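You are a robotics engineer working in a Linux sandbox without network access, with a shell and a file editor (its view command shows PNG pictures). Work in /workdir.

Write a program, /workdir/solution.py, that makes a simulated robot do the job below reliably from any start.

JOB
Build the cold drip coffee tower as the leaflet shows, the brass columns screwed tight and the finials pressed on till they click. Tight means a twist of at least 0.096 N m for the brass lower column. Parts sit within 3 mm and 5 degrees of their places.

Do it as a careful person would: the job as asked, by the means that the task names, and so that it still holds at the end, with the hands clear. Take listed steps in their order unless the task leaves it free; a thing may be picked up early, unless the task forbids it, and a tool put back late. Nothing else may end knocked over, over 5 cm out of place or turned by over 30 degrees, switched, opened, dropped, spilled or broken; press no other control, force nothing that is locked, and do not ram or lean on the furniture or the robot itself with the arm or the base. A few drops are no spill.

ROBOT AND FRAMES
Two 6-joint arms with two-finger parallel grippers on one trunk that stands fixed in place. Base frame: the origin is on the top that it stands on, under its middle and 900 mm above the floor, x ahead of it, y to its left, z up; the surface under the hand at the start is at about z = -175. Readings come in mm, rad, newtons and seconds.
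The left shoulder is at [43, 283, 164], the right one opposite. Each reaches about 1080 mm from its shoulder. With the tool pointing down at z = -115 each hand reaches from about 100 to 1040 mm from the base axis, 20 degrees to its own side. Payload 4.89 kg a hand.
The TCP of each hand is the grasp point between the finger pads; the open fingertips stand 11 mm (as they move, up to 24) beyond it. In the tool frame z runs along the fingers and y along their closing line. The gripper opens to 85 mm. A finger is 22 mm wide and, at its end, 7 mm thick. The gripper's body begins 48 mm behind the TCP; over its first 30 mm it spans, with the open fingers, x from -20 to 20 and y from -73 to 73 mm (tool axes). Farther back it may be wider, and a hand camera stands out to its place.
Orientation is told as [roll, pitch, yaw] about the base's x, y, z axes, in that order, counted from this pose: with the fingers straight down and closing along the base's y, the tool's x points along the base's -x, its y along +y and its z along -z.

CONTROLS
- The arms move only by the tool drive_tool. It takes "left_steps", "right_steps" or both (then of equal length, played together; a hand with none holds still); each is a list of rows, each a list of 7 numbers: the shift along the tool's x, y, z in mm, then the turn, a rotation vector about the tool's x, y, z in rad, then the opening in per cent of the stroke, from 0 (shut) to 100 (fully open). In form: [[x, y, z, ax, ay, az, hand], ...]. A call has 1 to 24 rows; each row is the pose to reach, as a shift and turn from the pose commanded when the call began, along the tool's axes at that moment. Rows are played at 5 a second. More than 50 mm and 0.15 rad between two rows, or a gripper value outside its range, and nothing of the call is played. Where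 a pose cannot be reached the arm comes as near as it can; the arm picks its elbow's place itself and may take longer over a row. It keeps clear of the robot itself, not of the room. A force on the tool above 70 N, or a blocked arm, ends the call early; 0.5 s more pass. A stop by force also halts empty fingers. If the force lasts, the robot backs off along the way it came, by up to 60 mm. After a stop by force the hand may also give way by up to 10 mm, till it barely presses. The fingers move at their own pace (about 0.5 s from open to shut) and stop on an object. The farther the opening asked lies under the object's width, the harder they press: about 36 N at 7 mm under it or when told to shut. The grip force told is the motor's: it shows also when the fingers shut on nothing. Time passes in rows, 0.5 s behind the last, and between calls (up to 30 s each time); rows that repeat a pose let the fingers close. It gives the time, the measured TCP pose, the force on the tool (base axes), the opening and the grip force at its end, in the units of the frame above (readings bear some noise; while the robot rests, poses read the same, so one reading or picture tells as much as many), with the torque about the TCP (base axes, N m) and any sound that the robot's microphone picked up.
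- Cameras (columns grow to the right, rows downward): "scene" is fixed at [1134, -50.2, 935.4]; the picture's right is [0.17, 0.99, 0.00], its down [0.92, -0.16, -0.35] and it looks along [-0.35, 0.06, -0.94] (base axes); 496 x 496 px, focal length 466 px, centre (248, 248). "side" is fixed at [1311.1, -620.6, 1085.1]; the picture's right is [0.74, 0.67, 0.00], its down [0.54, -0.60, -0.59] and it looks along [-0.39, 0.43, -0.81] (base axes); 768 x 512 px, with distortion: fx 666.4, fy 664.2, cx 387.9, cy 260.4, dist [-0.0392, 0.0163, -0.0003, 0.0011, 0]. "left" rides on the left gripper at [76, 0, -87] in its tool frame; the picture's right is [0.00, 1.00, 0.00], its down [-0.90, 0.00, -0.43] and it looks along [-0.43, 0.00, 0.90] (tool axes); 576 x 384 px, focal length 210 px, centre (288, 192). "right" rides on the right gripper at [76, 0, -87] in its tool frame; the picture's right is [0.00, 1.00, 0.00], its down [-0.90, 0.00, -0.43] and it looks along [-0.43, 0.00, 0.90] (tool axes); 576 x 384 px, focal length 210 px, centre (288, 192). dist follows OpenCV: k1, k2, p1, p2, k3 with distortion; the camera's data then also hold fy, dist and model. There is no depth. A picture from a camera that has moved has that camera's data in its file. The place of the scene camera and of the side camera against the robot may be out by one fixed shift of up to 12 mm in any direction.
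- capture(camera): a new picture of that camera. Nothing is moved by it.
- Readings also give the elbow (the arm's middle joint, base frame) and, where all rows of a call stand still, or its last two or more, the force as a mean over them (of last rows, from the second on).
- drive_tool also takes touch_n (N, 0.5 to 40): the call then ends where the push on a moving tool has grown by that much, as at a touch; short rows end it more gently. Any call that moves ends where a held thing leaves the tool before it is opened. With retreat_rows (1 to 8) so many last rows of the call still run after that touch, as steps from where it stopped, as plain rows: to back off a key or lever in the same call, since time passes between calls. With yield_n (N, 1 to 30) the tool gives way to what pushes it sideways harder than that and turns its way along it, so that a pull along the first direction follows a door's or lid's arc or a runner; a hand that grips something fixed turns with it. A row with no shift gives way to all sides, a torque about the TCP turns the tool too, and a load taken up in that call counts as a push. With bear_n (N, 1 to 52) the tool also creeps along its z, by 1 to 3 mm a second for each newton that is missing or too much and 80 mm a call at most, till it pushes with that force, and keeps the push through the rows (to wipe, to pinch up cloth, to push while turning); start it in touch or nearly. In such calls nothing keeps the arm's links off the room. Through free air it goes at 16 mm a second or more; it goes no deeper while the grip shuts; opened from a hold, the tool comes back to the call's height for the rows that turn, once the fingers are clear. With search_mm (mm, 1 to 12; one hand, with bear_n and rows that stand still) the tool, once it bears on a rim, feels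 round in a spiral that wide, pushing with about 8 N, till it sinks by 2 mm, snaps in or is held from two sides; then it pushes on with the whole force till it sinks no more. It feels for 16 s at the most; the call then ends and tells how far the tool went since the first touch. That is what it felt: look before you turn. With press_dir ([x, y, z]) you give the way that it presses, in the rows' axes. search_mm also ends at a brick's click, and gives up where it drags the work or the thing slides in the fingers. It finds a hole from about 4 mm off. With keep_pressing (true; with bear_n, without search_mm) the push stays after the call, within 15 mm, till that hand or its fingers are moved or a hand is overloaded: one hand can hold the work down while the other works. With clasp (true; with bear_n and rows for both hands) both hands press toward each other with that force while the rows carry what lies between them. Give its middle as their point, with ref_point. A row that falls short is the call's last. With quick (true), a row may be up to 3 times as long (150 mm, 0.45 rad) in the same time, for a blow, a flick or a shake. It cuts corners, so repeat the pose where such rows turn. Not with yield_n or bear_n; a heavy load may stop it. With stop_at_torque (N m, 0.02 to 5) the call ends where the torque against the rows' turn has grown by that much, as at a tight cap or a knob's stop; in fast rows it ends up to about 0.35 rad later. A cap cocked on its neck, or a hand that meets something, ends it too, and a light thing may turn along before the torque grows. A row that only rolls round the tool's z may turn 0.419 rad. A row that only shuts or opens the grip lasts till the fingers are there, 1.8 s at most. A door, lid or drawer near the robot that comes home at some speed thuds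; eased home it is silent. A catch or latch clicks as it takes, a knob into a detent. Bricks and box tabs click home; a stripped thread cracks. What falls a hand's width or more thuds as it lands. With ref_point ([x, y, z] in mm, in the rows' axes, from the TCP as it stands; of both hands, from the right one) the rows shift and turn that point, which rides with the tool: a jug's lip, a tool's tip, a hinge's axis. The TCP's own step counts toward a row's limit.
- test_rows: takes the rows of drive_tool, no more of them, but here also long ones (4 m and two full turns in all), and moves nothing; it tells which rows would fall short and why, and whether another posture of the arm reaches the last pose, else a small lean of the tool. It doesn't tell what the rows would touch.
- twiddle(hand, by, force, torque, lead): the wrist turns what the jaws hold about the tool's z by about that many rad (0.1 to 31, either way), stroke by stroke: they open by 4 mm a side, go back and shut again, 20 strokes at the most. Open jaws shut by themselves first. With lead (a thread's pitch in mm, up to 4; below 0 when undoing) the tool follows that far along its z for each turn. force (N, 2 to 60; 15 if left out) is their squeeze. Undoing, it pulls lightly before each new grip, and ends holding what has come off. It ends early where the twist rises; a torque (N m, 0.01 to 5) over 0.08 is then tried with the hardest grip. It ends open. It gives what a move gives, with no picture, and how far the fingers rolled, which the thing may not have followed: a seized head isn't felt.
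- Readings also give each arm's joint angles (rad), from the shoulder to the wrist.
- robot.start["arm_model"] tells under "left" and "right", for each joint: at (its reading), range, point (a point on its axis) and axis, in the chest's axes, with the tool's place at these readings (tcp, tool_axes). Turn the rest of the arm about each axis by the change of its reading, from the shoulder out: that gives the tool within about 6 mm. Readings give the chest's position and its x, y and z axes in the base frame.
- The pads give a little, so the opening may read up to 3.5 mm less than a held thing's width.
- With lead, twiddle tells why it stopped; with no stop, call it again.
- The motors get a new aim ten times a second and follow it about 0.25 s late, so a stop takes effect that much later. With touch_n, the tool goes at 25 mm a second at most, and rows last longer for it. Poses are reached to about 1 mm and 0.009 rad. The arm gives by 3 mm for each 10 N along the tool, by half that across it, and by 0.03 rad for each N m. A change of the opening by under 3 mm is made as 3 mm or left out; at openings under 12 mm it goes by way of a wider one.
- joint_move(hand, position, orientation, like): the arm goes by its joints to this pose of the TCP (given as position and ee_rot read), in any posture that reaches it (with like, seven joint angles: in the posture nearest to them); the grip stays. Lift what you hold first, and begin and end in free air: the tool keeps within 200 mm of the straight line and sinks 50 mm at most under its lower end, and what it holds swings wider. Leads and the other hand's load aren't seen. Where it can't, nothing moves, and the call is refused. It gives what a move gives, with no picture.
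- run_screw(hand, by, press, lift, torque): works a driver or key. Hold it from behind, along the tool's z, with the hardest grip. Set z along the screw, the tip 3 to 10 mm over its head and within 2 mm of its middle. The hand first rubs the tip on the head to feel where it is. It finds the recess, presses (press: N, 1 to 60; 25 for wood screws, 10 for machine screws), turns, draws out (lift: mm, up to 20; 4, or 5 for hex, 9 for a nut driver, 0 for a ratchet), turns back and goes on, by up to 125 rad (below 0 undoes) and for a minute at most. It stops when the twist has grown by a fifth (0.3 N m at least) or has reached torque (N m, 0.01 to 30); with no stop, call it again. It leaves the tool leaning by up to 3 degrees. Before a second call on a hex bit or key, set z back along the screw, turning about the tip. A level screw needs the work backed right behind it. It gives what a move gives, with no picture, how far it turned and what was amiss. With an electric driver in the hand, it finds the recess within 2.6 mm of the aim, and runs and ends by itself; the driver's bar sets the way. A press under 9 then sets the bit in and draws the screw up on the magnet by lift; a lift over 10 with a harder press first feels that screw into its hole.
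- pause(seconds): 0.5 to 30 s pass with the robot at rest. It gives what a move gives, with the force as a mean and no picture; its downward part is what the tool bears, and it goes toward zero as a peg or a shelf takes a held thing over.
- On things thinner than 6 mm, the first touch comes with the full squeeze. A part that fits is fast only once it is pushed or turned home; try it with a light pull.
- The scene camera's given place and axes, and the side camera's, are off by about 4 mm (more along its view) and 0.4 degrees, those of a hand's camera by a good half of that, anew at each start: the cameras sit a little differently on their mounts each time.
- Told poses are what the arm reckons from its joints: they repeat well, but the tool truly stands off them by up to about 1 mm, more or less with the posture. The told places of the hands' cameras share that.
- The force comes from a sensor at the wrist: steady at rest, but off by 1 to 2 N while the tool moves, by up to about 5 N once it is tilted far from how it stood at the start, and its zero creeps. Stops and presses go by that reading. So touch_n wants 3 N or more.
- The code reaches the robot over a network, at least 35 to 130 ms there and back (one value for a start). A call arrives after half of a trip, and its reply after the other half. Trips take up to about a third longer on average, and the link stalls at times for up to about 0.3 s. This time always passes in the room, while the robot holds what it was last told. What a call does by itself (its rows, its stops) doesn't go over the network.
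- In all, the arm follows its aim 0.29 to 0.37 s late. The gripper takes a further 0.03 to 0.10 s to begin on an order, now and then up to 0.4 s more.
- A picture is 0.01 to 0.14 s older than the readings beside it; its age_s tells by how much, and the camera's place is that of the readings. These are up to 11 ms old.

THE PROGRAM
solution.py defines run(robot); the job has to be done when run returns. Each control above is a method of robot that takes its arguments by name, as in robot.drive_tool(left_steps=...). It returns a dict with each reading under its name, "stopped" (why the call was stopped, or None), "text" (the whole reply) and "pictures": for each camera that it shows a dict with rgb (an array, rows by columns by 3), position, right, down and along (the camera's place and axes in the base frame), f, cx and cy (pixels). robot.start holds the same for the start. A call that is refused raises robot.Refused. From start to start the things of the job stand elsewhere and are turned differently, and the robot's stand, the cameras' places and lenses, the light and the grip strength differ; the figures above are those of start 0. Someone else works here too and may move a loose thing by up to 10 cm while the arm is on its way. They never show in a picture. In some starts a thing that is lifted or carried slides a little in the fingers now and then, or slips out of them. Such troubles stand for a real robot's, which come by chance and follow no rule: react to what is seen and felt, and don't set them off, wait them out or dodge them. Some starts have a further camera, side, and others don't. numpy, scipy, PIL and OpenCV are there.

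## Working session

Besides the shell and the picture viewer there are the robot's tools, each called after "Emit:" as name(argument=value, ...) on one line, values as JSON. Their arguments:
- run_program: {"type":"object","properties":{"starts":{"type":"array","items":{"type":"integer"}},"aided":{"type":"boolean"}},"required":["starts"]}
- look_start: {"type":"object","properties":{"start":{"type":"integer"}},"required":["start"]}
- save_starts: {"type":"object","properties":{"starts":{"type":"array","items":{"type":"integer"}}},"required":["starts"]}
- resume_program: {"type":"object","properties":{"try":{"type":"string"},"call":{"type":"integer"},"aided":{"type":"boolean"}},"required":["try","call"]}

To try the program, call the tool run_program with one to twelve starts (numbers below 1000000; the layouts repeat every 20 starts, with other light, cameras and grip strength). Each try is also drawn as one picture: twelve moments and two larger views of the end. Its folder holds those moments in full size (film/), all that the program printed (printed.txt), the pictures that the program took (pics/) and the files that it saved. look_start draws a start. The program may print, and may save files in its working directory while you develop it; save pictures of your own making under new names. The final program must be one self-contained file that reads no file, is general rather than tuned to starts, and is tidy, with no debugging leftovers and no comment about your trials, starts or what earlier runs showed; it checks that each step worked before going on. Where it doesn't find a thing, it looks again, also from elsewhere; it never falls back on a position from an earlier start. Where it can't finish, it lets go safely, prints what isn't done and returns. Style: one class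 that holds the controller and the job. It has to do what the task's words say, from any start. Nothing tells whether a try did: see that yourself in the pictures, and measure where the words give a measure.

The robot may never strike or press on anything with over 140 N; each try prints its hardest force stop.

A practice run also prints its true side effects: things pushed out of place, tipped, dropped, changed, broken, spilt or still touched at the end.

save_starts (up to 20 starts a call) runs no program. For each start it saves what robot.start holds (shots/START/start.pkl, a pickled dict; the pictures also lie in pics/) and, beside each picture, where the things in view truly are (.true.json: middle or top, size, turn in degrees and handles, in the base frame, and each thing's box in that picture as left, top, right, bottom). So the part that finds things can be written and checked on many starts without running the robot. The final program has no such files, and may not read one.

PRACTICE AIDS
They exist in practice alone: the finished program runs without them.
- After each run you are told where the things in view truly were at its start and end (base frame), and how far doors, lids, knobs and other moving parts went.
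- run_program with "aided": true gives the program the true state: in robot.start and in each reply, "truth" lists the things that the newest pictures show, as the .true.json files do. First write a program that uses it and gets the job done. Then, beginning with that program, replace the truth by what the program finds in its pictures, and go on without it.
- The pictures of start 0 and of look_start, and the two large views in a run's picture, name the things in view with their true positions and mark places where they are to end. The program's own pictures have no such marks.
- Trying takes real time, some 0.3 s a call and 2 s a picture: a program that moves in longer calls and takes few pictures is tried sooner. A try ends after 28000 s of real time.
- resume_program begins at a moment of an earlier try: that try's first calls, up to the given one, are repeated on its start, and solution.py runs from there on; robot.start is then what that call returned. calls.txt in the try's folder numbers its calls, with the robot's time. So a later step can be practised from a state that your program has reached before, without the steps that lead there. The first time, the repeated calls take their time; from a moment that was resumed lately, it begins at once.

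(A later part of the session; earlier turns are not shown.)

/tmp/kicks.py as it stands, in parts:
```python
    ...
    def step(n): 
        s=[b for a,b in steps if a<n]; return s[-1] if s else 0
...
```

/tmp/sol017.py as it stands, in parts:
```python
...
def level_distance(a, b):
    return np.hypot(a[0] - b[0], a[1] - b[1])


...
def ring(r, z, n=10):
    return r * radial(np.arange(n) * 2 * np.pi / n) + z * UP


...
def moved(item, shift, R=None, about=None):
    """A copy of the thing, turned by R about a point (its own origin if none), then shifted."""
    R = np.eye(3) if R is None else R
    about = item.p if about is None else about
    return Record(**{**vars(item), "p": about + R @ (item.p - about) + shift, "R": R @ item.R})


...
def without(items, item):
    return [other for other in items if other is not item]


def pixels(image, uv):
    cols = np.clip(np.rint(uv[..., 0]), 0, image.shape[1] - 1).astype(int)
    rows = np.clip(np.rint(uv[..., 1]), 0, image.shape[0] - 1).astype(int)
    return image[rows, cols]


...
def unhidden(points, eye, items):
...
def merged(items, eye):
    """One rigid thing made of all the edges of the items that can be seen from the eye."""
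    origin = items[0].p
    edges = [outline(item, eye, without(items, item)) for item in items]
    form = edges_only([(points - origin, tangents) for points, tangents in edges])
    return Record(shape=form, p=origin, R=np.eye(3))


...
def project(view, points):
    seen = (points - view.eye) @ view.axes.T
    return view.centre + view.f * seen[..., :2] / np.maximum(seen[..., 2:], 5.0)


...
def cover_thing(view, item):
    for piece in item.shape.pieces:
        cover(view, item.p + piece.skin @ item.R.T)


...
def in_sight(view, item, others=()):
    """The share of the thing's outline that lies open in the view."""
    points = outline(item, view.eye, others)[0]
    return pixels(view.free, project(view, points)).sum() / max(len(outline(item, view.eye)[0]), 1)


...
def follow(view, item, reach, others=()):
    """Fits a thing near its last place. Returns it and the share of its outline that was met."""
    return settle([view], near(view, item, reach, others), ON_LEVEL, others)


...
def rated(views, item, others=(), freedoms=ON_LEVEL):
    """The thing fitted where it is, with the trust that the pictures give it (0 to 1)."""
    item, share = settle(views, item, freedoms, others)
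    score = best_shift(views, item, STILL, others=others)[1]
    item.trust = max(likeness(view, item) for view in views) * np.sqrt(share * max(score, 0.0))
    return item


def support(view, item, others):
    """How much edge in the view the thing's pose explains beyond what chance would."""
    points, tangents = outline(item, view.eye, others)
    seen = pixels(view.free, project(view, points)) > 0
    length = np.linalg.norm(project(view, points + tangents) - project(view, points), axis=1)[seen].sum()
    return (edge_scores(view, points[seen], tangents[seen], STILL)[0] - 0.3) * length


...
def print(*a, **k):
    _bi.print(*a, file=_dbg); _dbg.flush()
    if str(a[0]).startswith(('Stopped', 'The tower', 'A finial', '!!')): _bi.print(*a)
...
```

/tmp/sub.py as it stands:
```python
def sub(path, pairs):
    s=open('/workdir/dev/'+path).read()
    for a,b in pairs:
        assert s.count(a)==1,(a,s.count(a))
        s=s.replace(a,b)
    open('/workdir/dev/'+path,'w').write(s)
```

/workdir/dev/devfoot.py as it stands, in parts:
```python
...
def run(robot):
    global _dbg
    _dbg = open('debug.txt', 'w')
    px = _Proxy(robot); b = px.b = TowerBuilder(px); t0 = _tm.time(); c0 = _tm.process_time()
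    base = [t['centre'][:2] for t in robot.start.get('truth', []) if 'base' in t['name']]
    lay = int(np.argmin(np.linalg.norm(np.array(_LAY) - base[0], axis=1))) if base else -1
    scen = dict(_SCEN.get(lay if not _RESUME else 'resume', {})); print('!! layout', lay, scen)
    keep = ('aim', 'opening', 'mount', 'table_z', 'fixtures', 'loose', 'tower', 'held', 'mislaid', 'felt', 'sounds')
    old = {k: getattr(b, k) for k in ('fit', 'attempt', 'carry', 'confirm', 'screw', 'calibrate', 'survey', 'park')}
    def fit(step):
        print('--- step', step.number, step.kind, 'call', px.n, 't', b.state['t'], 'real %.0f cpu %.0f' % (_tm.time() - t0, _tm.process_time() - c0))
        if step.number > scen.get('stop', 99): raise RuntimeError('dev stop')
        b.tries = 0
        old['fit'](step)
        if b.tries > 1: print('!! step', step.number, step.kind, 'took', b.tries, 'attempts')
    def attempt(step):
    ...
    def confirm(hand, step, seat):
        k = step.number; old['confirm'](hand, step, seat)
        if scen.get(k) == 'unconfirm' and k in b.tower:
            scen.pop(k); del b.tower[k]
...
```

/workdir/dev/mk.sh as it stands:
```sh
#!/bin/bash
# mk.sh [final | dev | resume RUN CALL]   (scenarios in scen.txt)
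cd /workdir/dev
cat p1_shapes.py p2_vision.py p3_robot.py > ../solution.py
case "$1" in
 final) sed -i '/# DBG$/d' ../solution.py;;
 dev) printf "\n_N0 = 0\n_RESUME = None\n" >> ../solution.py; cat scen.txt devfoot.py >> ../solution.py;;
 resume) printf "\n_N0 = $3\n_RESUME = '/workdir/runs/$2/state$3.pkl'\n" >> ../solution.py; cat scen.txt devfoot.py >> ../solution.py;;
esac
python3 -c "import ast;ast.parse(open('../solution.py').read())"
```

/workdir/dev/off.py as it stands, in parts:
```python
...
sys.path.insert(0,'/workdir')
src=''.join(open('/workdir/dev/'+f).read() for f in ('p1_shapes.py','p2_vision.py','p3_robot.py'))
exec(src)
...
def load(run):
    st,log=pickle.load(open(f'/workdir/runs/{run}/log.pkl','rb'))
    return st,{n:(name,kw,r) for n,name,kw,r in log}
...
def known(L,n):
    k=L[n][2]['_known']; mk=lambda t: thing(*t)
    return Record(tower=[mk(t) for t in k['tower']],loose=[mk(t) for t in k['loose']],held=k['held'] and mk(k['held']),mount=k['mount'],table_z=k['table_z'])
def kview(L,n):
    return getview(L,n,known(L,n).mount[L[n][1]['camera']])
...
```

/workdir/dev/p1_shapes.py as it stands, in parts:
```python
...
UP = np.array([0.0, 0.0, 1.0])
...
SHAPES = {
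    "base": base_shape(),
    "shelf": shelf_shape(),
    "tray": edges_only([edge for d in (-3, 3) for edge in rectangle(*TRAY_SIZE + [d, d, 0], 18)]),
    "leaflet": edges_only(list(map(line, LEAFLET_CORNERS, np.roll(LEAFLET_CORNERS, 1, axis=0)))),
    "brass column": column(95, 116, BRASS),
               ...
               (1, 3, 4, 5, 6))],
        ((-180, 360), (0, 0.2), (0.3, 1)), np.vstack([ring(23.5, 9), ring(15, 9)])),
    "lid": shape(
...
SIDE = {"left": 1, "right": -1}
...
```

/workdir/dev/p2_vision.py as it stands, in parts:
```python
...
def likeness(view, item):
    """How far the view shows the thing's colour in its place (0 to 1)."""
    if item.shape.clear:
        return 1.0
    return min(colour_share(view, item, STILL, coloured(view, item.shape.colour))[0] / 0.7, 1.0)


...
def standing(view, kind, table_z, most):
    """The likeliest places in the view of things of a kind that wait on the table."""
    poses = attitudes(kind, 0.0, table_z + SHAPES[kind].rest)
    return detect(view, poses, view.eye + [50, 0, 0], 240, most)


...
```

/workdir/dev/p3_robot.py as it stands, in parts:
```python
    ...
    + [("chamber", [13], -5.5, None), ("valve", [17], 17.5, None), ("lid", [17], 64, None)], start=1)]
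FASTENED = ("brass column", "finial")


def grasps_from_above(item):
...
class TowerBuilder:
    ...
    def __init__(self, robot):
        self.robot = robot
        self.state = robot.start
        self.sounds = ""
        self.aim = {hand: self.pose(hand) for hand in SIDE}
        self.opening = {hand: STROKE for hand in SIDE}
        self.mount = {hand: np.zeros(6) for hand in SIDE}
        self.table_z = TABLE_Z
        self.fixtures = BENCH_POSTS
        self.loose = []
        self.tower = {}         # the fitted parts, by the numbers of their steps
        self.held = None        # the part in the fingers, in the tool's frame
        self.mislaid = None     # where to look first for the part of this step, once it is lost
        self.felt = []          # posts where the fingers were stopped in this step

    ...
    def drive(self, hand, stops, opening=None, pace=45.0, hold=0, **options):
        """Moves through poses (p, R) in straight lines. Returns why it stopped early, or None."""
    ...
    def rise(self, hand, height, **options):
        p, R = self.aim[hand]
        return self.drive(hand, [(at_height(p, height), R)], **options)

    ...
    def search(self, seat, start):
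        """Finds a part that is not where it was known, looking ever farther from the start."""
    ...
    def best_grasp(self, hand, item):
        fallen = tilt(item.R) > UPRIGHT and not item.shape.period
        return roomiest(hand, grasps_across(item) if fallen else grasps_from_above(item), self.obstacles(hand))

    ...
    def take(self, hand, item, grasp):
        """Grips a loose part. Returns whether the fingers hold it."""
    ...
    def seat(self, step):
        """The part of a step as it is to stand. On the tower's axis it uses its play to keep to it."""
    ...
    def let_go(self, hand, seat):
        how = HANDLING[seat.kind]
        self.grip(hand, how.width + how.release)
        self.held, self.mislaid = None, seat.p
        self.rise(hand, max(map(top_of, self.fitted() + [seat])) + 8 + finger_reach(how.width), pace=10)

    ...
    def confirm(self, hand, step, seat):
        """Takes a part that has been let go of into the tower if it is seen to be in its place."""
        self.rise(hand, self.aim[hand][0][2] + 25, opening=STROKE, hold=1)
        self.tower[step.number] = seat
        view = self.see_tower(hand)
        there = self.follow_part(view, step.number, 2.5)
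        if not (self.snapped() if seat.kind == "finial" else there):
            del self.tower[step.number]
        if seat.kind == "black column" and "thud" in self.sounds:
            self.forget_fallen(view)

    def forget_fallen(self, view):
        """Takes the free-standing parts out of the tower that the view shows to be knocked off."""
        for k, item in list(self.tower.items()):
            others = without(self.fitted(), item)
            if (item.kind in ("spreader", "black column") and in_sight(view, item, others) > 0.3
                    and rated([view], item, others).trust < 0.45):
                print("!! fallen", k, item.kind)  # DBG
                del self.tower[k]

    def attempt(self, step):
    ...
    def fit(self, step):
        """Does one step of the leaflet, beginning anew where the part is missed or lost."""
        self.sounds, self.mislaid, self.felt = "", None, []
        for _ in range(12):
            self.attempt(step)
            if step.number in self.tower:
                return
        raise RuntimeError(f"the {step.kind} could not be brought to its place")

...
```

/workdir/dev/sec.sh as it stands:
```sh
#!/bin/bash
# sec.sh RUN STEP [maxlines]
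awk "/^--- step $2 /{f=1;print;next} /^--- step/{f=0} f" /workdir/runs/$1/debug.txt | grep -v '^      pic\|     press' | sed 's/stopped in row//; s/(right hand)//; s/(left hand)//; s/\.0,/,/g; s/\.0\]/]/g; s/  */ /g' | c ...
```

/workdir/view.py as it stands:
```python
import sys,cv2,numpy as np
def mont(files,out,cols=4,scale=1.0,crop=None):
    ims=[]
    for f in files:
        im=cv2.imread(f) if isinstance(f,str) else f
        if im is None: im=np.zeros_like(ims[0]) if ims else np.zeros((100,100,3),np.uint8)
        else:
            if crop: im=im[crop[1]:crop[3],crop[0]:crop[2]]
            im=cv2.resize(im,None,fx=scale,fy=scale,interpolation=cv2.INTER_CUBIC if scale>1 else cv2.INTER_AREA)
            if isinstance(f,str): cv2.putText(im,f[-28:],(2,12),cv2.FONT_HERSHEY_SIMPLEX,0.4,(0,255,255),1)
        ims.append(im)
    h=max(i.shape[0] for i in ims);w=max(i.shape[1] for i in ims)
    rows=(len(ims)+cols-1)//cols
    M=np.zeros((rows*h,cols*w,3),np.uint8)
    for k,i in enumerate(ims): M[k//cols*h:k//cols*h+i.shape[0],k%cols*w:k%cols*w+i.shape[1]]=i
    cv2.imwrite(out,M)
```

View /workdir/v/a.png

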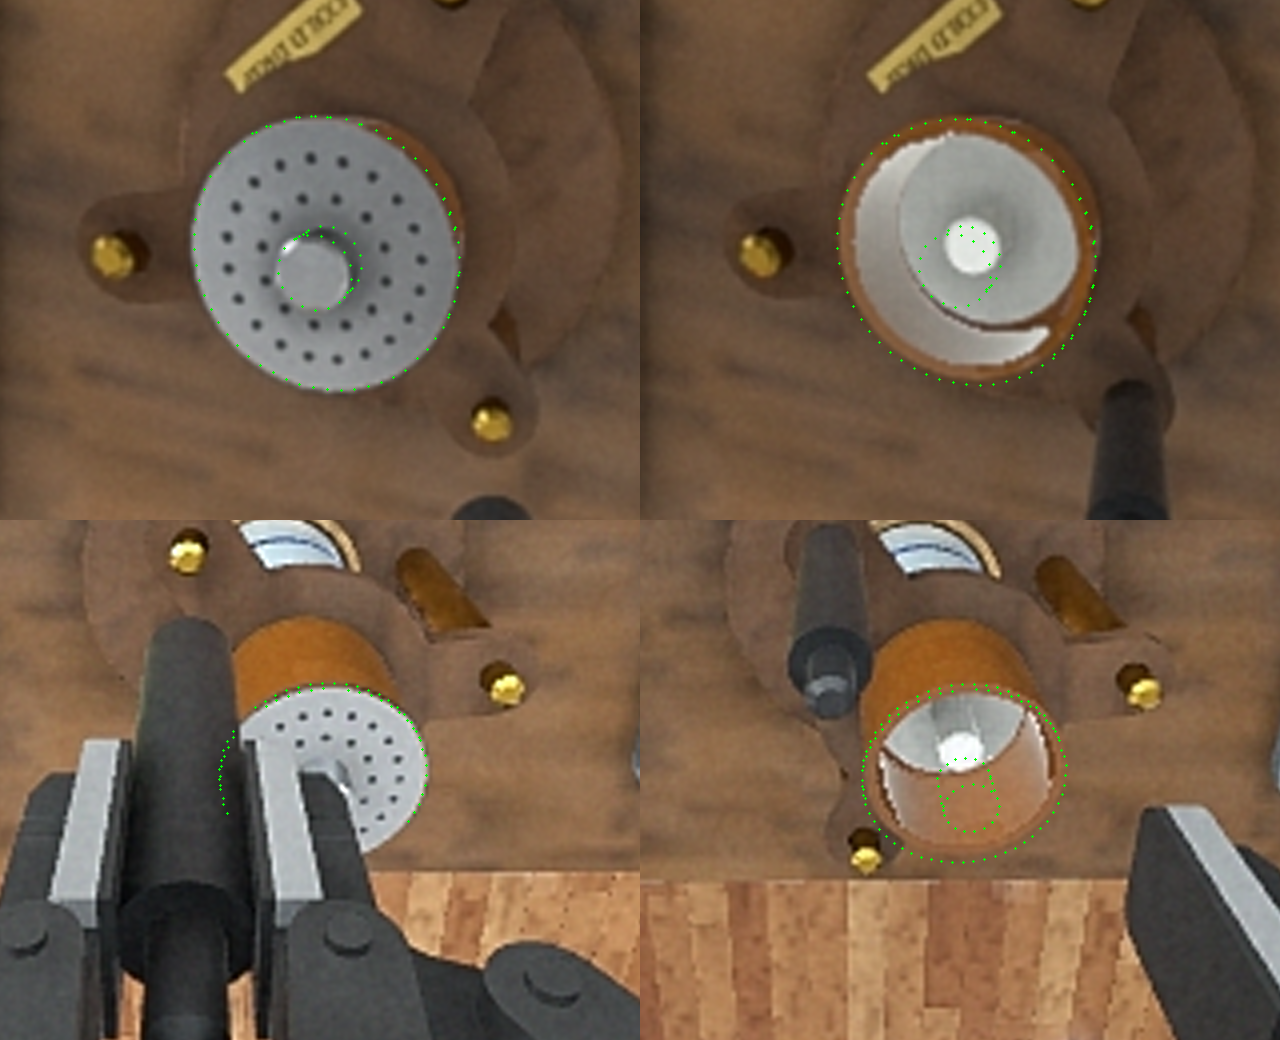

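```bash
cd /workdir; cat > /tmp/v2.py <<'EOF'
exec(open('/workdir/dev/off.py').read())
import glob,os
from multiprocessing import Pool
def one(run):
    try: st,L=load(run)
    except Exception as e: return []
    out=[]
    for n in L:
        if L[n][0]!='capture' or '_known' not in L[n][2] or L[n][1]['camera'] not in SIDE: continue
        try: K=known(L,n)
        except Exception: continue
        sp=[t for t in K.tower if t.kind=='spreader']
        if not sp: continue
        sp=sp[0]
        nsh=sum(t.kind=='shelf' for t in K.tower)
        if nsh>1: continue
        v=kview(L,n)
        if level_distance(v.p,sp.p)>110: continue
        if K.held:
            cover_thing(v,moved(K.held,v.p,v.R,np.zeros(3)))
        whole=merged(K.tower,v.eye); seen,share=follow(v,whole,5)
        T=[moved(i,seen.p-whole.p,seen.R,whole.p) for i in K.tower]
        sp=[t for t in T if t.kind=='spreader'][0]; others=without(T,sp)
        ins=in_sight(v,sp,others)
        r=rated([v],sp,others)
        pts=sp.p+ring(25.3,8.5,36); ok=unhidden(pts+UP,v.eye,others)&(pixels(v.free,project(v,pts))>0)
        hsv=pixels(v.hsv,project(v,pts))[ok]
        grey=(hsv[:,1]<0.25).mean() if ok.any() else -1
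        pts=sp.p+np.vstack([ring(r_,9,36) for r_ in (10,16,23.5)]); ok2=unhidden(pts+UP,v.eye,others)&(pixels(v.free,project(v,pts))>0)
        cup=[t for t in T if t.kind=='cup'][0]; fil=[t for t in T if t.kind=='filter'][0]
        nos=without(T,sp)
        s_with=sum(support(v,i,without(T,i)) for i in (sp,cup))
        s_wo=sum(support(v,i,without(nos,i)) for i in (fil,cup))
        out.append((run,n,L[n][1]['camera'][0],K.held.kind[:5] if K.held else '-',len(T),round(ins,2),round(r.trust,2),round(grey,2),int(ok.sum()),round(s_with),round(s_wo),round(share,2)))
    return out
runs=[os.path.basename(p) for p in sorted(glob.glob('/workdir/runs/017_*')+glob.glob('/workdir/runs/013_*')+glob.glob('/workdir/runs/014_*'))]
with Pool(6) as P: res=sum(P.map(one,runs),[])
pickle.dump(res,open('/tmp/v2.pkl','wb'))
print(len(res))
for r in res:
    if r[6]<0.7 or r[7]<0.8 or r[9]<r[10]+20: print(*r)
EOF
nproc; time python3 /tmp/v2.py 2>&1 | tail -80
```

```text
2
013_start139 267 r - 13 1.0 0.11 0.31 36 -18 -32 0.35
013_start139 269 r - 13 1.0 0.09 0.28 36 15 -14 0.51
013_start139 271 r - 13 1.0 0.38 0.03 36 17 9 0.17
013_start140 296 r black 11 0.15 0.06 1.0 4 20 14 0.75
013_start140 331 l shelf 13 0.17 0.18 0.86 7 19 8 0.81
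013_start141 309 r black 11 0.13 0.05 1.0 5 20 14 0.84
013_start141 317 r - 12 0.97 0.16 0.14 36 44 72 0.67
013_start141 326 r black 12 1.0 0.51 0.0 36 73 105 0.54
013_start141 334 r - 13 1.0 0.4 0.0 36 86 121 0.54
013_start141 344 l shelf 13 0.13 0.05 0.0 6 13 11 0.83
013_start143 317 r black 10 0.07 0.0 1.0 2 15 12 0.83
013_start143 369 l shelf 13 0.12 0.0 0.75 4 13 6 0.71
014_start152 279 r black 12 0.11 0.06 1.0 4 18 12 0.83
014_start152 296 l shelf 13 0.17 0.13 0.86 7 21 5 0.8
014_start153 385 r black 12 0.24 0.21 1.0 10 28 15 0.8
014_start153 402 l shelf 13 0.13 0.06 0.83 6 13 3 0.77
014_start154 409 l shelf 13 0.18 0.13 0.86 7 21 6 0.79
014_start155 320 r - 10 0.0 0.0 -1 0 4 4 0.69
014_start155 336 r - 10 0.0 0.0 -1 0 8 8 0.69
014_start155 346 r - 10 0.0 0.0 -1 0 11 11 0.67
014_start155 383 r - 10 0.0 0.0 -1 0 6 6 0.66
014_start155 387 r - 10 0.35 0.5 1.0 13 187 57 0.53
014_start155 398 r - 10 0.81 0.7 1.0 29 49 32 0.65
014_start155 432 r - 10 0.0 0.0 -1 0 7 7 0.67
014_start155 447 r - 10 0.8 0.76 1.0 29 51 32 0.63
014_start155 471 r - 10 0.0 0.0 -1 0 9 9 0.63
014_start155 508 r - 10 0.0 0.0 -1 0 7 7 0.66
014_start155 535 r - 10 0.0 0.0 -1 0 5 5 0.65
014_start155 539 r - 10 0.34 0.43 1.0 13 186 64 0.56
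014_start155 564 r - 10 0.0 0.0 -1 0 9 9 0.69
014_start155 603 r - 10 0.0 0.0 -1 0 7 7 0.71
014_start155 618 r - 10 0.78 0.67 1.0 29 51 31 0.65
014_start155 630 r - 10 0.0 0.0 -1 0 5 5 0.65
014_start155 634 r - 10 0.34 0.5 1.0 13 182 66 0.62
014_start155 642 r - 10 0.0 0.0 -1 0 11 11 0.67
014_start155 657 r - 10 0.77 0.69 1.0 29 50 32 0.67
014_start155 669 r - 10 0.0 0.0 -1 0 10 10 0.68
014_start155 684 r - 10 0.8 0.66 1.0 29 52 32 0.62
014_start155 698 r - 10 0.0 0.0 -1 0 10 10 0.67
014_start156 359 r black 12 0.26 0.39 1.0 11 31 16 0.85
014_start156 382 l shelf 13 0.14 0.05 0.8 5 16 6 0.86
014_start158 239 r black 10 0.33 0.68 1.0 16 44 23 0.81
014_start158 298 l shelf 13 0.19 0.14 0.86 7 26 11 0.79
014_start158 307 l - 13 1.0 0.41 0.0 36 22 13 0.15
014_start158 309 l - 13 1.0 0.11 0.28 36 -9 -31 0.4
014_start158 311 l - 13 1.0 0.12 0.31 36 15 -15 0.53
014_start158 313 l - 13 1.0 0.1 0.28 36 -12 -31 0.41
014_start158 315 l - 13 0.77 0.11 0.05 21 -20 -59 0.26
014_start159 265 r - 13 1.0 0.33 0.22 36 3 -10 0.12
014_start159 267 r - 13 1.0 0.15 0.28 36 21 -16 0.55
014_start159 269 r - 13 1.0 0.11 0.31 36 -25 -33 0.39
014_start159 271 r - 13 1.0 0.09 0.28 36 9 -22 0.52
014_start159 273 r - 13 1.0 0.43 0.0 36 19 15 0.18
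014_start160 306 r black 11 0.19 0.15 1.0 8 25 17 0.85
014_start160 339 l shelf 13 0.16 0.06 0.83 6 18 6 0.77
014_start162 317 l shelf 13 0.15 0.06 0.67 6 11 3 0.86
017_start200 211 r - 11 1.0 0.55 0.0 36 77 117 0.64
017_start200 220 r black 11 0.16 0.08 0.5 6 23 21 0.84
017_start200 227 r - 12 0.95 0.18 0.14 36 40 59 0.77
017_start200 236 r black 12 1.0 0.47 0.06 36 48 86 0.72
017_start200 243 r - 13 1.0 0.26 0.0 36 55 100 0.73
017_start200 253 l shelf 13 0.16 0.06 0.0 6 11 12 0.76
017_start201 266 r black 11 0.15 0.06 1.0 5 21 13 0.87
017_start201 299 l shelf 13 0.15 0.06 1.0 5 16 6 0.9
017_start202 258 l shelf 13 0.14 0.12 0.83 6 11 5 0.82
017_start203 272 r black 10 0.01 0.0 -1 0 10 9 0.79
017_start203 342 l shelf 13 0.15 0.06 0.83 6 12 4 0.8
017_start204 205 r black 10 0.09 0.0 1.0 2 19 13 0.74
017_start204 254 l shelf 13 0.15 0.05 0.83 6 19 8 0.86
017_start205 263 l shelf 13 0.18 0.14 0.86 7 15 6 0.82
017_start206 217 r black 10 0.35 0.65 1.0 16 47 21 0.82
017_start206 224 r - 11 1.0 0.16 0.03 36 44 70 0.73
017_start206 320 l shelf 13 0.17 0.13 0.86 7 16 8 0.74
017_start207 244 l shelf 13 0.17 0.06 0.83 6 16 8 0.85
017_start208 211 r black 11 0.34 0.69 1.0 13 34 17 0.74
017_start208 244 l shelf 13 0.18 0.12 0.86 7 19 6 0.84
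017_start209 296 l shelf 13 0.15 0.05 0.83 6 17 7 0.79
017_start210 255 l shelf 13 0.16 0.05 0.67 6 17 9 0.81
017_start211 213 r black 10 0.21 0.07 1.0 5 27 13 0.74
017_start211 262 l shelf 13 0.17 0.06 0.83 6 23 9 0.83
real	0m53.804s
user	1m11.944s
sys	0m5.089s
```

```bash
cd /workdir; cat solution.py | tail -22; cut -c1-260 runs/022_start200/exp.txt | tail -40; ls runs/022_start200
```

```text
def st(r):
    out={}
    for t in r.get('truth',[]):
        k=t['name'].split()[-1][:4]
        if k in ('spre','cup','disc','shel','colu','base') and abs(t['centre'][1]+30)<120 and 'brass' not in t['name']:
            out[k]=t['centre']+[t['yaw'],t['tilt']]
    return out
def run(robot):
    last=[st(robot.start)]; f=open('exp.txt','w'); rng=np.random.default_rng(1)
    def go(tag,d,op,n=1,**kw):
        r=robot.drive_tool(right_steps=[[*(np.array(d)*(k+1)/n).tolist(),0,0,0,op] for k in range(n)],**kw)
        s=st(r); ch={k:np.subtract(s[k],last[0][k]).tolist() for k in s if k in last[0] and k!='colu' and np.abs(np.subtract(s[k],last[0][k])).max()>1}
        print(tag,r['t'],r['right_position'],r['right_wrist_force'],s.get('colu'),ch or '',r.get('heard') or '',file=f,flush=True); last[0]=s
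        if 'spre' not in s or abs(s['spre'][2]+1)>2: raise RuntimeError('flung at '+tag)
        return r
    try:
        go('wait',[0,0,0],0,7)
        for i in range(60):
            d=np.append(rng.normal(0,0.4,2),0)
            go('%d shift'%i,d,0); go('%d down'%i,[0,0,19.3],0,10); go('%d wait'%i,[0,0,0],0,14); go('%d up'%i,[0,0,-19.3],0,4); go('%d back'%i,-d,0)
    except RuntimeError as e: print(e)
    print('cycles',i)
wait 604.2 [708.3, -3.0, 40.2] [-0.5, -0.5, 0.0] [708.0, -2.0, 17.0, 105.0, 0]  
0 shift 605.1 [708.3, -3.0, 40.2] [-0.4, -0.2, 0.0] [708.0, -2.0, 17.0, 105.0, 0]  
0 down 607.8 [708.7, -3.3, 20.9] [0.1, 0.2, 0.3] [708.0, -2.0, -2.0, 105.0, 0]  
0 wait 611.4 [708.7, -3.3, 20.9] [-0.2, 0.2, -0.1] [708.0, -2.0, -2.0, 105.0, 0]  
0 up 612.9 [708.5, -3.3, 39.9] [-0.4, 0.1, -0.6] [708.0, -2.0, 17.0, 105.0, 0]  
0 back 613.8 [708.5, -3.3, 39.9] [-0.3, 0.0, -0.6] [708.0, -2.0, 17.0, 105.0, 0]  
1 shift 614.7 [708.5, -3.3, 39.9] [-0.5, -0.1, -0.6] [708.0, -2.0, 17.0, 105.0, 0]  
1 down 617.4 [708.7, -3.3, 21.0] [-0.2, -0.1, 0.0] [708.0, -3.0, -2.0, 105.0, 0] {'cup': [-1.0, 1.0, 0.0, -9.0, 0.0], 'spre': [-2.0, 1.0, 0.0, -12.0, 0.0]} 
1 wait 621.0 [708.8, -3.3, 21.1] [-0.6, -0.1, 0.0] [708.0, -3.0, -2.0, 105.0, 0]  
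1 up 622.5 [708.4, -3.5, 39.8] [-0.6, -0.1, -0.6] [708.0, -3.0, 17.0, 105.0, 0]  
1 back 623.4 [708.4, -3.5, 39.6] [-0.5, 0.1, -0.6] [708.0, -3.0, 17.0, 105.0, 0]  
2 shift 624.4 [708.4, -3.5, 39.7] [-0.7, 0.1, -0.4] [708.0, -3.0, 17.0, 105.0, 0]  
2 down 627.1 [708.5, -3.3, 20.8] [0.2, 0.1, 0.5] [708.0, -3.0, -2.0, 105.0, 0]  
2 wait 630.6 [708.4, -3.4, 20.7] [-0.6, -0.1, 0.2] [708.0, -3.0, -2.0, 105.0, 0] {'cup': [2.0, -1.0, 0.0, 29.0, 0.0], 'spre': [7.0, -94.0, -151.0, -251.0, 39.0]} thud
calls.txt
exp.txt
film
film.png
printed.txt
solution.py
```

```bash
cd /workdir; cp dev/p1_shapes.py dev/p1_v017.txt; cp dev/p2_vision.py dev/p2_v017.txt; cp dev/p3_robot.py dev/p3_v017.txt
cat > /tmp/e.py <<'EOF'
exec(open('/tmp/sub.py').read())
sub('p1_shapes.py',[("np.vstack([ring(23.5, 9), ring(15, 9)])),","np.vstack([ring(25, 8.5, 16), ring(15, 9, 4)])),")])
EOF
python3 /tmp/e.py
cat > /tmp/v3.py <<'EOF'
exec(open('/workdir/dev/off.py').read())
import glob,os,re
from multiprocessing import Pool
OLD=np.vstack([ring(23.5, 9), ring(15, 9)]); NEW=SHAPES['spreader'].core
def one(run):
    try: st,L=load(run)
    except Exception as e: return [],[]
    out=[]; det=[]
    txt=open(f'/workdir/runs/{run}/debug.txt').read()
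    m=re.search(r'pic #(\d+)\ntray right',txt)
    n=int(m.group(1)); v=kview(L,n); K=known(L,n); r=[]
    for core in (OLD,NEW):
        SHAPES['spreader'].core=core
        f=standing(v,'spreader',K.table_z,4); r.append([(i.p[:2].round().tolist(),round(float(i.trust),2)) for i in f[:2]])
    det.append((run,r))
    for m in re.finditer(r'pic #(\d+)\n  tower [^\n]*\n  part (black column|spreader) [^\n]*\n(?=---|!!)',txt):
        n=int(m.group(1)); K=known(L,n); v=kview(L,n)
        whole=merged(K.tower,v.eye); seen,share=follow(v,whole,5)
        T=[moved(i,seen.p-whole.p,seen.R,whole.p) for i in K.tower]
        for it in T:
            if it.kind in('spreader','black column'):
                others=without(T,it); r=rated([v],it,others)
                out.append((run,n,m.group(2)[:5],it.kind[:5],round(in_sight(v,it,others),2),round(r.trust,2),round(level_distance(r.p,it.p),1),round(likeness(v,it),2)))
    return out,det
runs=[os.path.basename(p) for p in sorted(glob.glob('/workdir/runs/017_*')+glob.glob('/workdir/runs/013_*')+glob.glob('/workdir/runs/014_*'))]
with Pool(2) as P: R=P.map(one,runs)
res=sum([r[0] for r in R],[]); det=sum([r[1] for r in R],[])
print(len(res))
for r in res:
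    if r[5]<0.65 or r[6]>1.5: print(*r)
for run,(a,b) in det:
    if not b or a[0][0]!=b[0][0] or b[0][1]<0.75 or (len(b)>1 and b[1][1]>0.5): print(run,a,b)
EOF
time python3 /tmp/v3.py 2>&1 | tail -90
```

```text
266
013_start141 317 black sprea 0.97 0.16 2.2 0.29
013_start141 317 black black 0.57 0.0 4.7 0.0
013_start141 334 black sprea 1.0 0.09 1.0 0.21
013_start141 334 black black 1.0 0.02 3.6 0.31
014_start153 392 black black 1.0 0.58 0.1 1.0
014_start160 329 black black 0.34 0.63 2.1 1.0
017_start200 211 black sprea 1.0 0.17 0.3 0.29
017_start200 227 black sprea 0.95 0.03 0.7 0.21
017_start200 243 black sprea 1.0 0.07 1.2 0.14
017_start203 311 black black 0.31 0.49 1.7 1.0
017_start205 253 black black 0.41 0.66 2.9 1.0
017_start206 224 black sprea 1.0 0.16 2.8 0.14
017_start206 310 black black 0.34 0.63 1.3 1.0
017_start209 270 black black 0.34 0.55 3.1 1.0
017_start211 220 black black 1.0 0.52 0.3 1.0
017_start211 252 black black 1.0 0.59 0.3 1.0
017_start211 252 black black 0.43 0.77 5.2 1.0
real	0m29.841s
user	0m34.895s
sys	0m4.009s
```

```bash
cd /workdir; cat > /tmp/e.py <<'EOF'
exec(open('/tmp/sub.py').read())
sub('p3_robot.py',[
('''        if seat.kind == "black column" and "thud" in self.sounds:
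            self.forget_fallen(view)
''','''        if seat.kind == "black column":
            self.forget_fallen(view)
'''),
('''            if (item.kind in ("spreader", "black column") and in_sight(view, item, others) > 0.3
                    and rated([view], item, others).trust < 0.45):
                print("!! fallen", k, item.kind)  # DBG
                del self.tower[k]
''','''            if item.kind in FREE_STANDING and in_sight(view, item, others) > 0.3:
                seen = rated([view], item, others)
                print("  check", item.kind, (seen.p - item.p).round(1), round(seen.trust, 2))  # DBG
                if seen.trust < FREE_STANDING[item.kind]:
                    print("!! fallen", k, item.kind)  # DBG
                    del self.tower[k]
                    self.fallen[k] = item.p
'''),
('''FASTENED = ("brass column", "finial")
''','''FASTENED = ("brass column", "finial")
FREE_STANDING = {"spreader": 0.6, "black column": 0.3}      # the least trust in one that is in place
'''),
('''        self.held = None        # the part in the fingers, in the tool's frame
''','''        self.fallen = {}        # where parts stood that have left the tower, by the same numbers
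        self.held = None        # the part in the fingers, in the tool's frame
'''),
('''self.sounds, self.mislaid, self.felt = "", None, []''','''self.sounds, self.mislaid, self.felt = "", self.fallen.pop(step.number, None), []'''),
])
sub('devfoot.py',[("'tower', 'held',","'tower', 'fallen', 'held',"),
("""        if scen.get(k) == 'unconfirm' and k in b.tower:""","""        if isinstance(scen.get(k), tuple) and k in b.tower:
            d = np.array(scen.pop(k)); item = b.tower[k]; g = b.best_grasp(hand, item)
            if b.take(hand, item, g):
                p, R = b.aim[hand]; b.drive(hand, [(p + 10 * UP, R), (p + 10 * UP + d, R)], pace=5); b.let_go(hand, seat); b.rise(hand, p[2] + 80)
                print('!! misplaced', [(t['centre'], t['tilt']) for t in b.state.get('truth', []) if 'spreader' in t['name']])
        if scen.get(k) == 'unconfirm' and k in b.tower:"""),
])
EOF
python3 /tmp/e.py; echo "_SCEN = {'resume': {'stop': 13}}" > dev/scen.txt; dev/mk.sh resume 017_start200 195; ls runs/017_start200/*.pkl
```

```text
runs/017_start200/log.pkl
runs/017_start200/state103.pkl
runs/017_start200/state120.pkl
runs/017_start200/state146.pkl
runs/017_start200/state162.pkl
runs/017_start200/state179.pkl
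runs/017_start200/state195.pkl
runs/017_start200/state211.pkl
runs/017_start200/state227.pkl
runs/017_start200/state243.pkl
runs/017_start200/state260.pkl
runs/017_start200/state28.pkl
runs/017_start200/state289.pkl
runs/017_start200/state315.pkl
runs/017_start200/state340.pkl
runs/017_start200/state357.pkl
runs/017_start200/state373.pkl
runs/017_start200/state48.pkl
runs/017_start200/state67.pkl
runs/017_start200/state86.pkl
```

Emit:
resume_program(try="017_start200", call=195, aided=true)

```text
start 200: the program ran to its end; ended at 696 s after 65 calls; force stops 0; side effects: none; picture: runs/023_start200/film.png
truly, at the start (base frame, mm): coffee tower base middle [669.0, -48.0, -159.0], turned -40.0 degrees; small coffee carafe middle [641.0, 337.0, -138.0], turned 87.0 degrees; carafe funnel middle [732.0, -371.0, -161.0], turned -78.0 degrees; black upper column middle [675.0, -425.0, -122.0], turned 90.0 degrees; black upper column middle [675.0, -340.0, -122.0], turned 90.0 degrees; black upper column middle [675.0, -255.0, -122.0], turned 90.0 degrees; walnut tower shelf middle [647.0, 197.0, -155.0], turned 87.0 degrees; walnut tower shelf middle [798.0, 298.0, -155.0], turned 87.0 degrees; amber grounds cup middle [716.0, 333.0, -141.0], turned 87.0 degrees; white filter disc middle [820.0, -425.0, -155.0], turned 90.0 degrees; steel drip spreader middle [820.0, -340.0, -159.0], turned 90.0 degrees; blue water chamber middle [775.0, 159.0, -136.0], turned 87.0 degrees; red drip valve middle [848.0, 155.0, -149.0], turned 87.0 degrees; walnut chamber lid middle [820.0, -255.0, -158.0], turned 90.0 degrees; brass lower column middle [605.0, -425.0, -113.0], turned 90.0 degrees; brass lower column middle [605.0, -340.0, -113.0],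 turned 90.0 degrees
truly, at the end (base frame, mm): coffee tower base middle [670.0, -48.0, -159.0], turned -40.0 degrees; small coffee carafe middle [671.0, -49.0, -122.0], turned 77.0 degrees; carafe funnel middle [670.0, -48.0, -88.0], turned -95.0 degrees; black upper column middle [690.0, -105.0, -3.0], turned 105.0 degrees; black upper column middle [611.0, -38.0, -3.0], turned 90.0 degrees; black upper column middle [709.0, -3.0, -3.0], turned 106.0 degrees; walnut tower shelf middle [655.0, -45.0, -56.0], turned 80.0 degrees; walnut tower shelf middle [654.0, -45.0, 32.0], turned 80.0 degrees; amber grounds cup middle [670.0, -48.0, -36.0], turned 88.0 degrees; white filter disc middle [670.0, -47.0, -32.0], turned 90.0 degrees; steel drip spreader middle [670.0, -47.0, -1.0], turned 90.0 degrees; blue water chamber middle [775.0, 159.0, -136.0], turned 87.0 degrees; red drip valve middle [848.0, 155.0, -149.0], turned 87.0 degrees; walnut chamber lid middle [820.0, -255.0, -158.0], turned 90.0 degrees; brass lower column middle [690.0, -105.0, -97.0], turned 95.0 degrees; brass lower column middle [611.0, -38.0, -97.0], turned 97.0 degrees
!! layout 0 {'stop': 13}
!! Traceback (most recent call last):
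  File "solution.py", line 1781, in run
    if b.to_do(): b.fit(b.to_do()[0])
                  ~~~~~^^^^^^^^^^^^^^
  File "solution.py", line 1739, in fit
    if step.number > scen.get('stop', 99): raise RuntimeError('dev stop')
                                           ^^^^^^^^^^^^^^^^^^^^^^^^^^^^^^
RuntimeError: dev stop

!! end call 260 sim 696 real 148 cpu 4
```

```bash
cd /workdir; grep check runs/023_start200/debug.txt; echo "_SCEN = {'resume': {'stop': 12}}" > dev/scen.txt; dev/mk.sh resume 017_start200 211
```

```text
  check spreader [-0.   0.1  0. ] 0.87
  check black column [ 0. -0.  0.] 0.74
  check spreader [-0.3 -0.   0. ] 0.83
  check black column [ 0.5 -0.   0. ] 0.95
  check black column [-0.  0.  0.] 0.62
  check spreader [-0.1  0.4  0. ] 0.83
  check black column [ 0.1 -0.1  0. ] 0.74
  check black column [ 0.  -0.1  0. ] 0.8
  check black column [ 0. -0.  0.] 0.72
```

Emit:
resume_program(try="017_start200", call=211)

```text
start 200: the program ran to its end; ended at 843 s after 99 calls; force stops 0; side effects: none; picture: runs/024_start200/film.png
truly, at the start (base frame, mm): coffee tower base middle [669.0, -48.0, -159.0], turned -40.0 degrees; small coffee carafe middle [641.0, 337.0, -138.0], turned 87.0 degrees; carafe funnel middle [732.0, -371.0, -161.0], turned -78.0 degrees; black upper column middle [675.0, -425.0, -122.0], turned 90.0 degrees; black upper column middle [675.0, -340.0, -122.0], turned 90.0 degrees; black upper column middle [675.0, -255.0, -122.0], turned 90.0 degrees; walnut tower shelf middle [647.0, 197.0, -155.0], turned 87.0 degrees; walnut tower shelf middle [798.0, 298.0, -155.0], turned 87.0 degrees; amber grounds cup middle [716.0, 333.0, -141.0], turned 87.0 degrees; white filter disc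 middle [820.0, -425.0, -155.0], turned 90.0 degrees; steel drip spreader middle [820.0, -340.0, -159.0], turned 90.0 degrees; blue water chamber middle [775.0, 159.0, -136.0], turned 87.0 degrees; red drip valve middle [848.0, 155.0, -149.0], turned 87.0 degrees; walnut chamber lid middle [820.0, -255.0, -158.0], turned 90.0 degrees; brass lower column middle [605.0, -425.0, -113.0], turned 90.0 degrees; brass lower column middle [605.0, -340.0, -113.0], turned 90.0 degrees
truly, at the end (base frame, mm): coffee tower base middle [670.0, -48.0, -159.0], turned -40.0 degrees; small coffee carafe middle [670.0, -49.0, -122.0], turned 77.0 degrees; carafe funnel middle [670.0, -48.0, -88.0], turned -95.0 degrees; black upper column middle [690.0, -105.0, -3.0], turned 110.0 degrees; black upper column middle [611.0, -38.0, -3.0], turned 91.0 degrees; black upper column middle [709.0, -2.0, -3.0], turned 96.0 degrees; walnut tower shelf middle [654.0, -46.0, -56.0], turned 80.0 degrees; walnut tower shelf middle [798.0, 298.0, -155.0], turned 87.0 degrees; amber grounds cup middle [670.0, -49.0, -36.0], turned 116.0 degrees; steel drip spreader middle [671.0, -49.0, -1.0], turned 152.0 degrees; blue water chamber middle [775.0, 159.0, -136.0], turned 87.0 degrees; red drip valve middle [848.0, 155.0, -149.0], turned 87.0 degrees; walnut chamber lid middle [820.0, -255.0, -158.0], turned 90.0 degrees; brass lower column middle [690.0, -105.0, -97.0], turned 95.0 degrees; brass lower column middle [611.0, -38.0, -97.0], turned 98.0 degrees; brass lower column middle [709.0, -2.0, -97.0], turned 102.0 degrees
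!! layout -1 {'stop': 12}
!! fallen 9 spreader
!! step 9 spreader took 2 attempts
!! Traceback (most recent call last):
  File "solution.py", line 1781, in run
    if b.to_do(): b.fit(b.to_do()[0])
                  ~~~~~^^^^^^^^^^^^^^
  File "solution.py", line 1739, in fit
    if step.number > scen.get('stop', 99): raise RuntimeError('dev stop')
                                           ^^^^^^^^^^^^^^^^^^^^^^^^^^^^^^
RuntimeError: dev stop

!! end call 310 sim 843 real 290 cpu 69
```

```bash
cd /workdir; dev/sec.sh 024_start200 9 60
```

```text
--- step 9 spreader call 227 t 638.5 real 42 cpu 1
 -- attempt 1 call 227
 examined spreader [671. -44.2 -18.8] tilt 154.8 az 61 bottom -31.8 trust 0.31 5 views
 hunches [([883, 15, -158], 0, 0.84, 26), ([877, 14, -158], 180, 0.67, 22), ([876, 18, -157], 147, 0.48, 18), ([735, -3, 8], 147, 0.53, 8)]
 examined spreader [ 886.2 16.4 -163.2] tilt 0.0 az 171 bottom -174.7 trust 0.81 4 views
take spreader [ 886. 16.4 -174.7] 0.76 yaw -0.4 lean 17 room 10.0 cost 11.8 None
 width 13.7 None
 held [ 3.7 -0. 37. ] was [ 3.7 -0. 37. ] tilt [-0. -0.1 -0. ] 0.76 
aside [ 495.5 -125.7 -137.4] yaw 0.9 lean 17 part tilt 0.3 room 10.0 cost 1.0
 down [ 1.1 -1. 2.3] 13.7
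 -- attempt 2 call 265
 hunches [([501, -120, -158], 0, 0.86, 34), ([501, -120, -158], 180, 0.64, 43), ([501, -121, -157], 147, 0.63, 40), ([489, 59, -157], 147, 0.39, 6), ([502, 72, -158], 0, 
 examined spreader [ 501.6 -120.3 -162.4] tilt 0.0 az -159 bottom -173.9 trust 0.82 5 views
take spreader [ 501.4 -120.3 -173.9] 0.8 yaw 0.0 lean 0 room 10.0 cost 0.0 None
 width 13.9 None
 held [ 0.4 -0.1 35.1] was [ 0.4 -0. 35.1] tilt [ 0. -0.1 -0. ] 0.79 
carry spreader yaw 0.0 room 12.0
 held [ 0.3 -0. 35.1] was [ 0.4 -0.1 35.1] tilt [-0. -0.1 -0. ] 0.84 
 tower [ 0.1 -0.4 0. ] 0.002 0.75
 part cup [670.2 -49.1 -64.5] [-0. -0.3] 0.003 0.94
 touch None [ 0.6 -0. 0.3] [-0.5, -0.3, -0.6]
 tower [0.1 0.4 0. ] 0.001 0.78
 part spreader [670.5 -48.9 -11.5] [ 0.5 -0. ] 0.001 0.83
!! step 9 spreader took 2 attempts
```

```bash
cd /workdir; echo "_SCEN = {'resume': {'stop': 11, 9: (1.5,2.5,0)}}" > dev/scen.txt; dev/mk.sh resume 017_start200 179
```

```text
(no output)
```

Emit:
resume_program(try="017_start200", call=179, aided=true)

```text
start 200: the program ran to its end; ended at 664 s after 58 calls; force stops 0; side effects: none; picture: runs/025_start200/film.png
truly, at the start (base frame, mm): coffee tower base middle [669.0, -48.0, -159.0], turned -40.0 degrees; small coffee carafe middle [641.0, 337.0, -138.0], turned 87.0 degrees; carafe funnel middle [732.0, -371.0, -161.0], turned -78.0 degrees; black upper column middle [675.0, -425.0, -122.0], turned 90.0 degrees; black upper column middle [675.0, -340.0, -122.0], turned 90.0 degrees; black upper column middle [675.0, -255.0, -122.0], turned 90.0 degrees; walnut tower shelf middle [647.0, 197.0, -155.0], turned 87.0 degrees; walnut tower shelf middle [798.0, 298.0, -155.0], turned 87.0 degrees; amber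 grounds cup middle [716.0, 333.0, -141.0], turned 87.0 degrees; white filter disc middle [820.0, -425.0, -155.0], turned 90.0 degrees; steel drip spreader middle [820.0, -340.0, -159.0], turned 90.0 degrees; blue water chamber middle [775.0, 159.0, -136.0], turned 87.0 degrees; red drip valve middle [848.0, 155.0, -149.0], turned 87.0 degrees; walnut chamber lid middle [820.0, -255.0, -158.0], turned 90.0 degrees; brass lower column middle [605.0, -425.0, -113.0], turned 90.0 degrees; brass lower column middle [605.0, -340.0, -113.0], turned 90.0 degrees
truly, at the end (base frame, mm): coffee tower base middle [670.0, -48.0, -159.0], turned -40.0 degrees; small coffee carafe middle [671.0, -49.0, -122.0], turned 77.0 degrees; carafe funnel middle [670.0, -48.0, -88.0], turned -95.0 degrees; black upper column middle [675.0, -425.0, -122.0], turned 90.0 degrees; black upper column middle [611.0, -38.0, -3.0], turned 90.0 degrees; black upper column middle [708.0, -3.0, -3.0], turned 105.0 degrees; walnut tower shelf middle [655.0, -45.0, -56.0], turned 80.0 degrees; walnut tower shelf middle [798.0, 298.0, -155.0], turned 87.0 degrees; amber grounds cup middle [671.0, -48.0, -36.0], turned 88.0 degrees; white filter disc middle [670.0, -48.0, -32.0], turned 90.0 degrees; steel drip spreader middle [670.0, -48.0, -1.0], turned 91.0 degrees; blue water chamber middle [775.0, 159.0, -136.0], turned 87.0 degrees; red drip valve middle [848.0, 155.0, -149.0], turned 87.0 degrees; walnut chamber lid middle [820.0, -255.0, -158.0], turned 90.0 degrees; brass lower column middle [690.0, -105.0, -97.0], turned 95.0 degrees; brass lower column middle [611.0, -38.0, -97.0], turned 97.0 degrees
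!! layout 0 {'stop': 11, 9: (1.5, 2.5, 0)}
!! misplaced [([671.0, -48.0, -1.0], 0)]
!! Traceback (most recent call last):
  File "solution.py", line 1781, in run
    if b.to_do(): b.fit(b.to_do()[0])
                  ~~~~~^^^^^^^^^^^^^^
  File "solution.py", line 1739, in fit
    if step.number > scen.get('stop', 99): raise RuntimeError('dev stop')
                                           ^^^^^^^^^^^^^^^^^^^^^^^^^^^^^^
RuntimeError: dev stop

!! end call 237 sim 664 real 135 cpu 18
```

```bash
cd /workdir; echo "_SCEN = {'resume': {'stop': 11, 9: (3,5.5,0)}}" > dev/scen.txt; dev/mk.sh resume 017_start200 179
```

```text
(no output)
```

Emit:
resume_program(try="017_start200", call=179, aided=true)

```text
start 200: the program ran to its end; ended at 830 s after 123 calls; force stops 0; side effects: none; picture: runs/026_start200/film.png
truly, at the start (base frame, mm): coffee tower base middle [669.0, -48.0, -159.0], turned -40.0 degrees; small coffee carafe middle [641.0, 337.0, -138.0], turned 87.0 degrees; carafe funnel middle [732.0, -371.0, -161.0], turned -78.0 degrees; black upper column middle [675.0, -425.0, -122.0], turned 90.0 degrees; black upper column middle [675.0, -340.0, -122.0], turned 90.0 degrees; black upper column middle [675.0, -255.0, -122.0], turned 90.0 degrees; walnut tower shelf middle [647.0, 197.0, -155.0], turned 87.0 degrees; walnut tower shelf middle [798.0, 298.0, -155.0], turned 87.0 degrees; amber grounds cup middle [716.0, 333.0, -141.0], turned 87.0 degrees; white filter disc middle [820.0, -425.0, -155.0], turned 90.0 degrees; steel drip spreader middle [820.0, -340.0, -159.0], turned 90.0 degrees; blue water chamber middle [775.0, 159.0, -136.0], turned 87.0 degrees; red drip valve middle [848.0, 155.0, -149.0],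 turned 87.0 degrees; walnut chamber lid middle [820.0, -255.0, -158.0], turned 90.0 degrees; brass lower column middle [605.0, -425.0, -113.0], turned 90.0 degrees; brass lower column middle [605.0, -340.0, -113.0], turned 90.0 degrees
truly, at the end (base frame, mm): coffee tower base middle [670.0, -48.0, -159.0], turned -40.0 degrees; small coffee carafe middle [671.0, -49.0, -122.0], turned 77.0 degrees; carafe funnel middle [670.0, -48.0, -88.0], turned -95.0 degrees; black upper column middle [675.0, -425.0, -122.0], turned 90.0 degrees; black upper column middle [611.0, -38.0, -3.0], turned 90.0 degrees; black upper column middle [709.0, -3.0, -3.0], turned 105.0 degrees; walnut tower shelf middle [655.0, -46.0, -56.0], turned 80.0 degrees; walnut tower shelf middle [798.0, 298.0, -155.0], turned 87.0 degrees; amber grounds cup middle [670.0, -47.0, -36.0], turned 59.0 degrees; white filter disc middle [671.0, -47.0, -32.0], turned 45.0 degrees; steel drip spreader middle [670.0, -48.0, -1.0], turned 158.0 degrees; blue water chamber middle [775.0, 159.0, -136.0], turned 87.0 degrees; red drip valve middle [848.0, 155.0, -149.0], turned 87.0 degrees; walnut chamber lid middle [820.0, -255.0, -158.0], turned 90.0 degrees; brass lower column middle [690.0, -105.0, -97.0], turned 96.0 degrees; brass lower column middle [611.0, -38.0, -97.0], turned 96.0 degrees
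!! layout 0 {'stop': 11, 9: (3, 5.5, 0)}
!! misplaced [([672.0, -46.0, 2.0], 10)]
!! fallen 9 spreader
!! step 9 spreader took 2 attempts
!! Traceback (most recent call last):
  File "solution.py", line 1781, in run
    if b.to_do(): b.fit(b.to_do()[0])
                  ~~~~~^^^^^^^^^^^^^^
  File "solution.py", line 1739, in fit
    if step.number > scen.get('stop', 99): raise RuntimeError('dev stop')
                                           ^^^^^^^^^^^^^^^^^^^^^^^^^^^^^^
RuntimeError: dev stop

!! end call 302 sim 830 real 342 cpu 80
```

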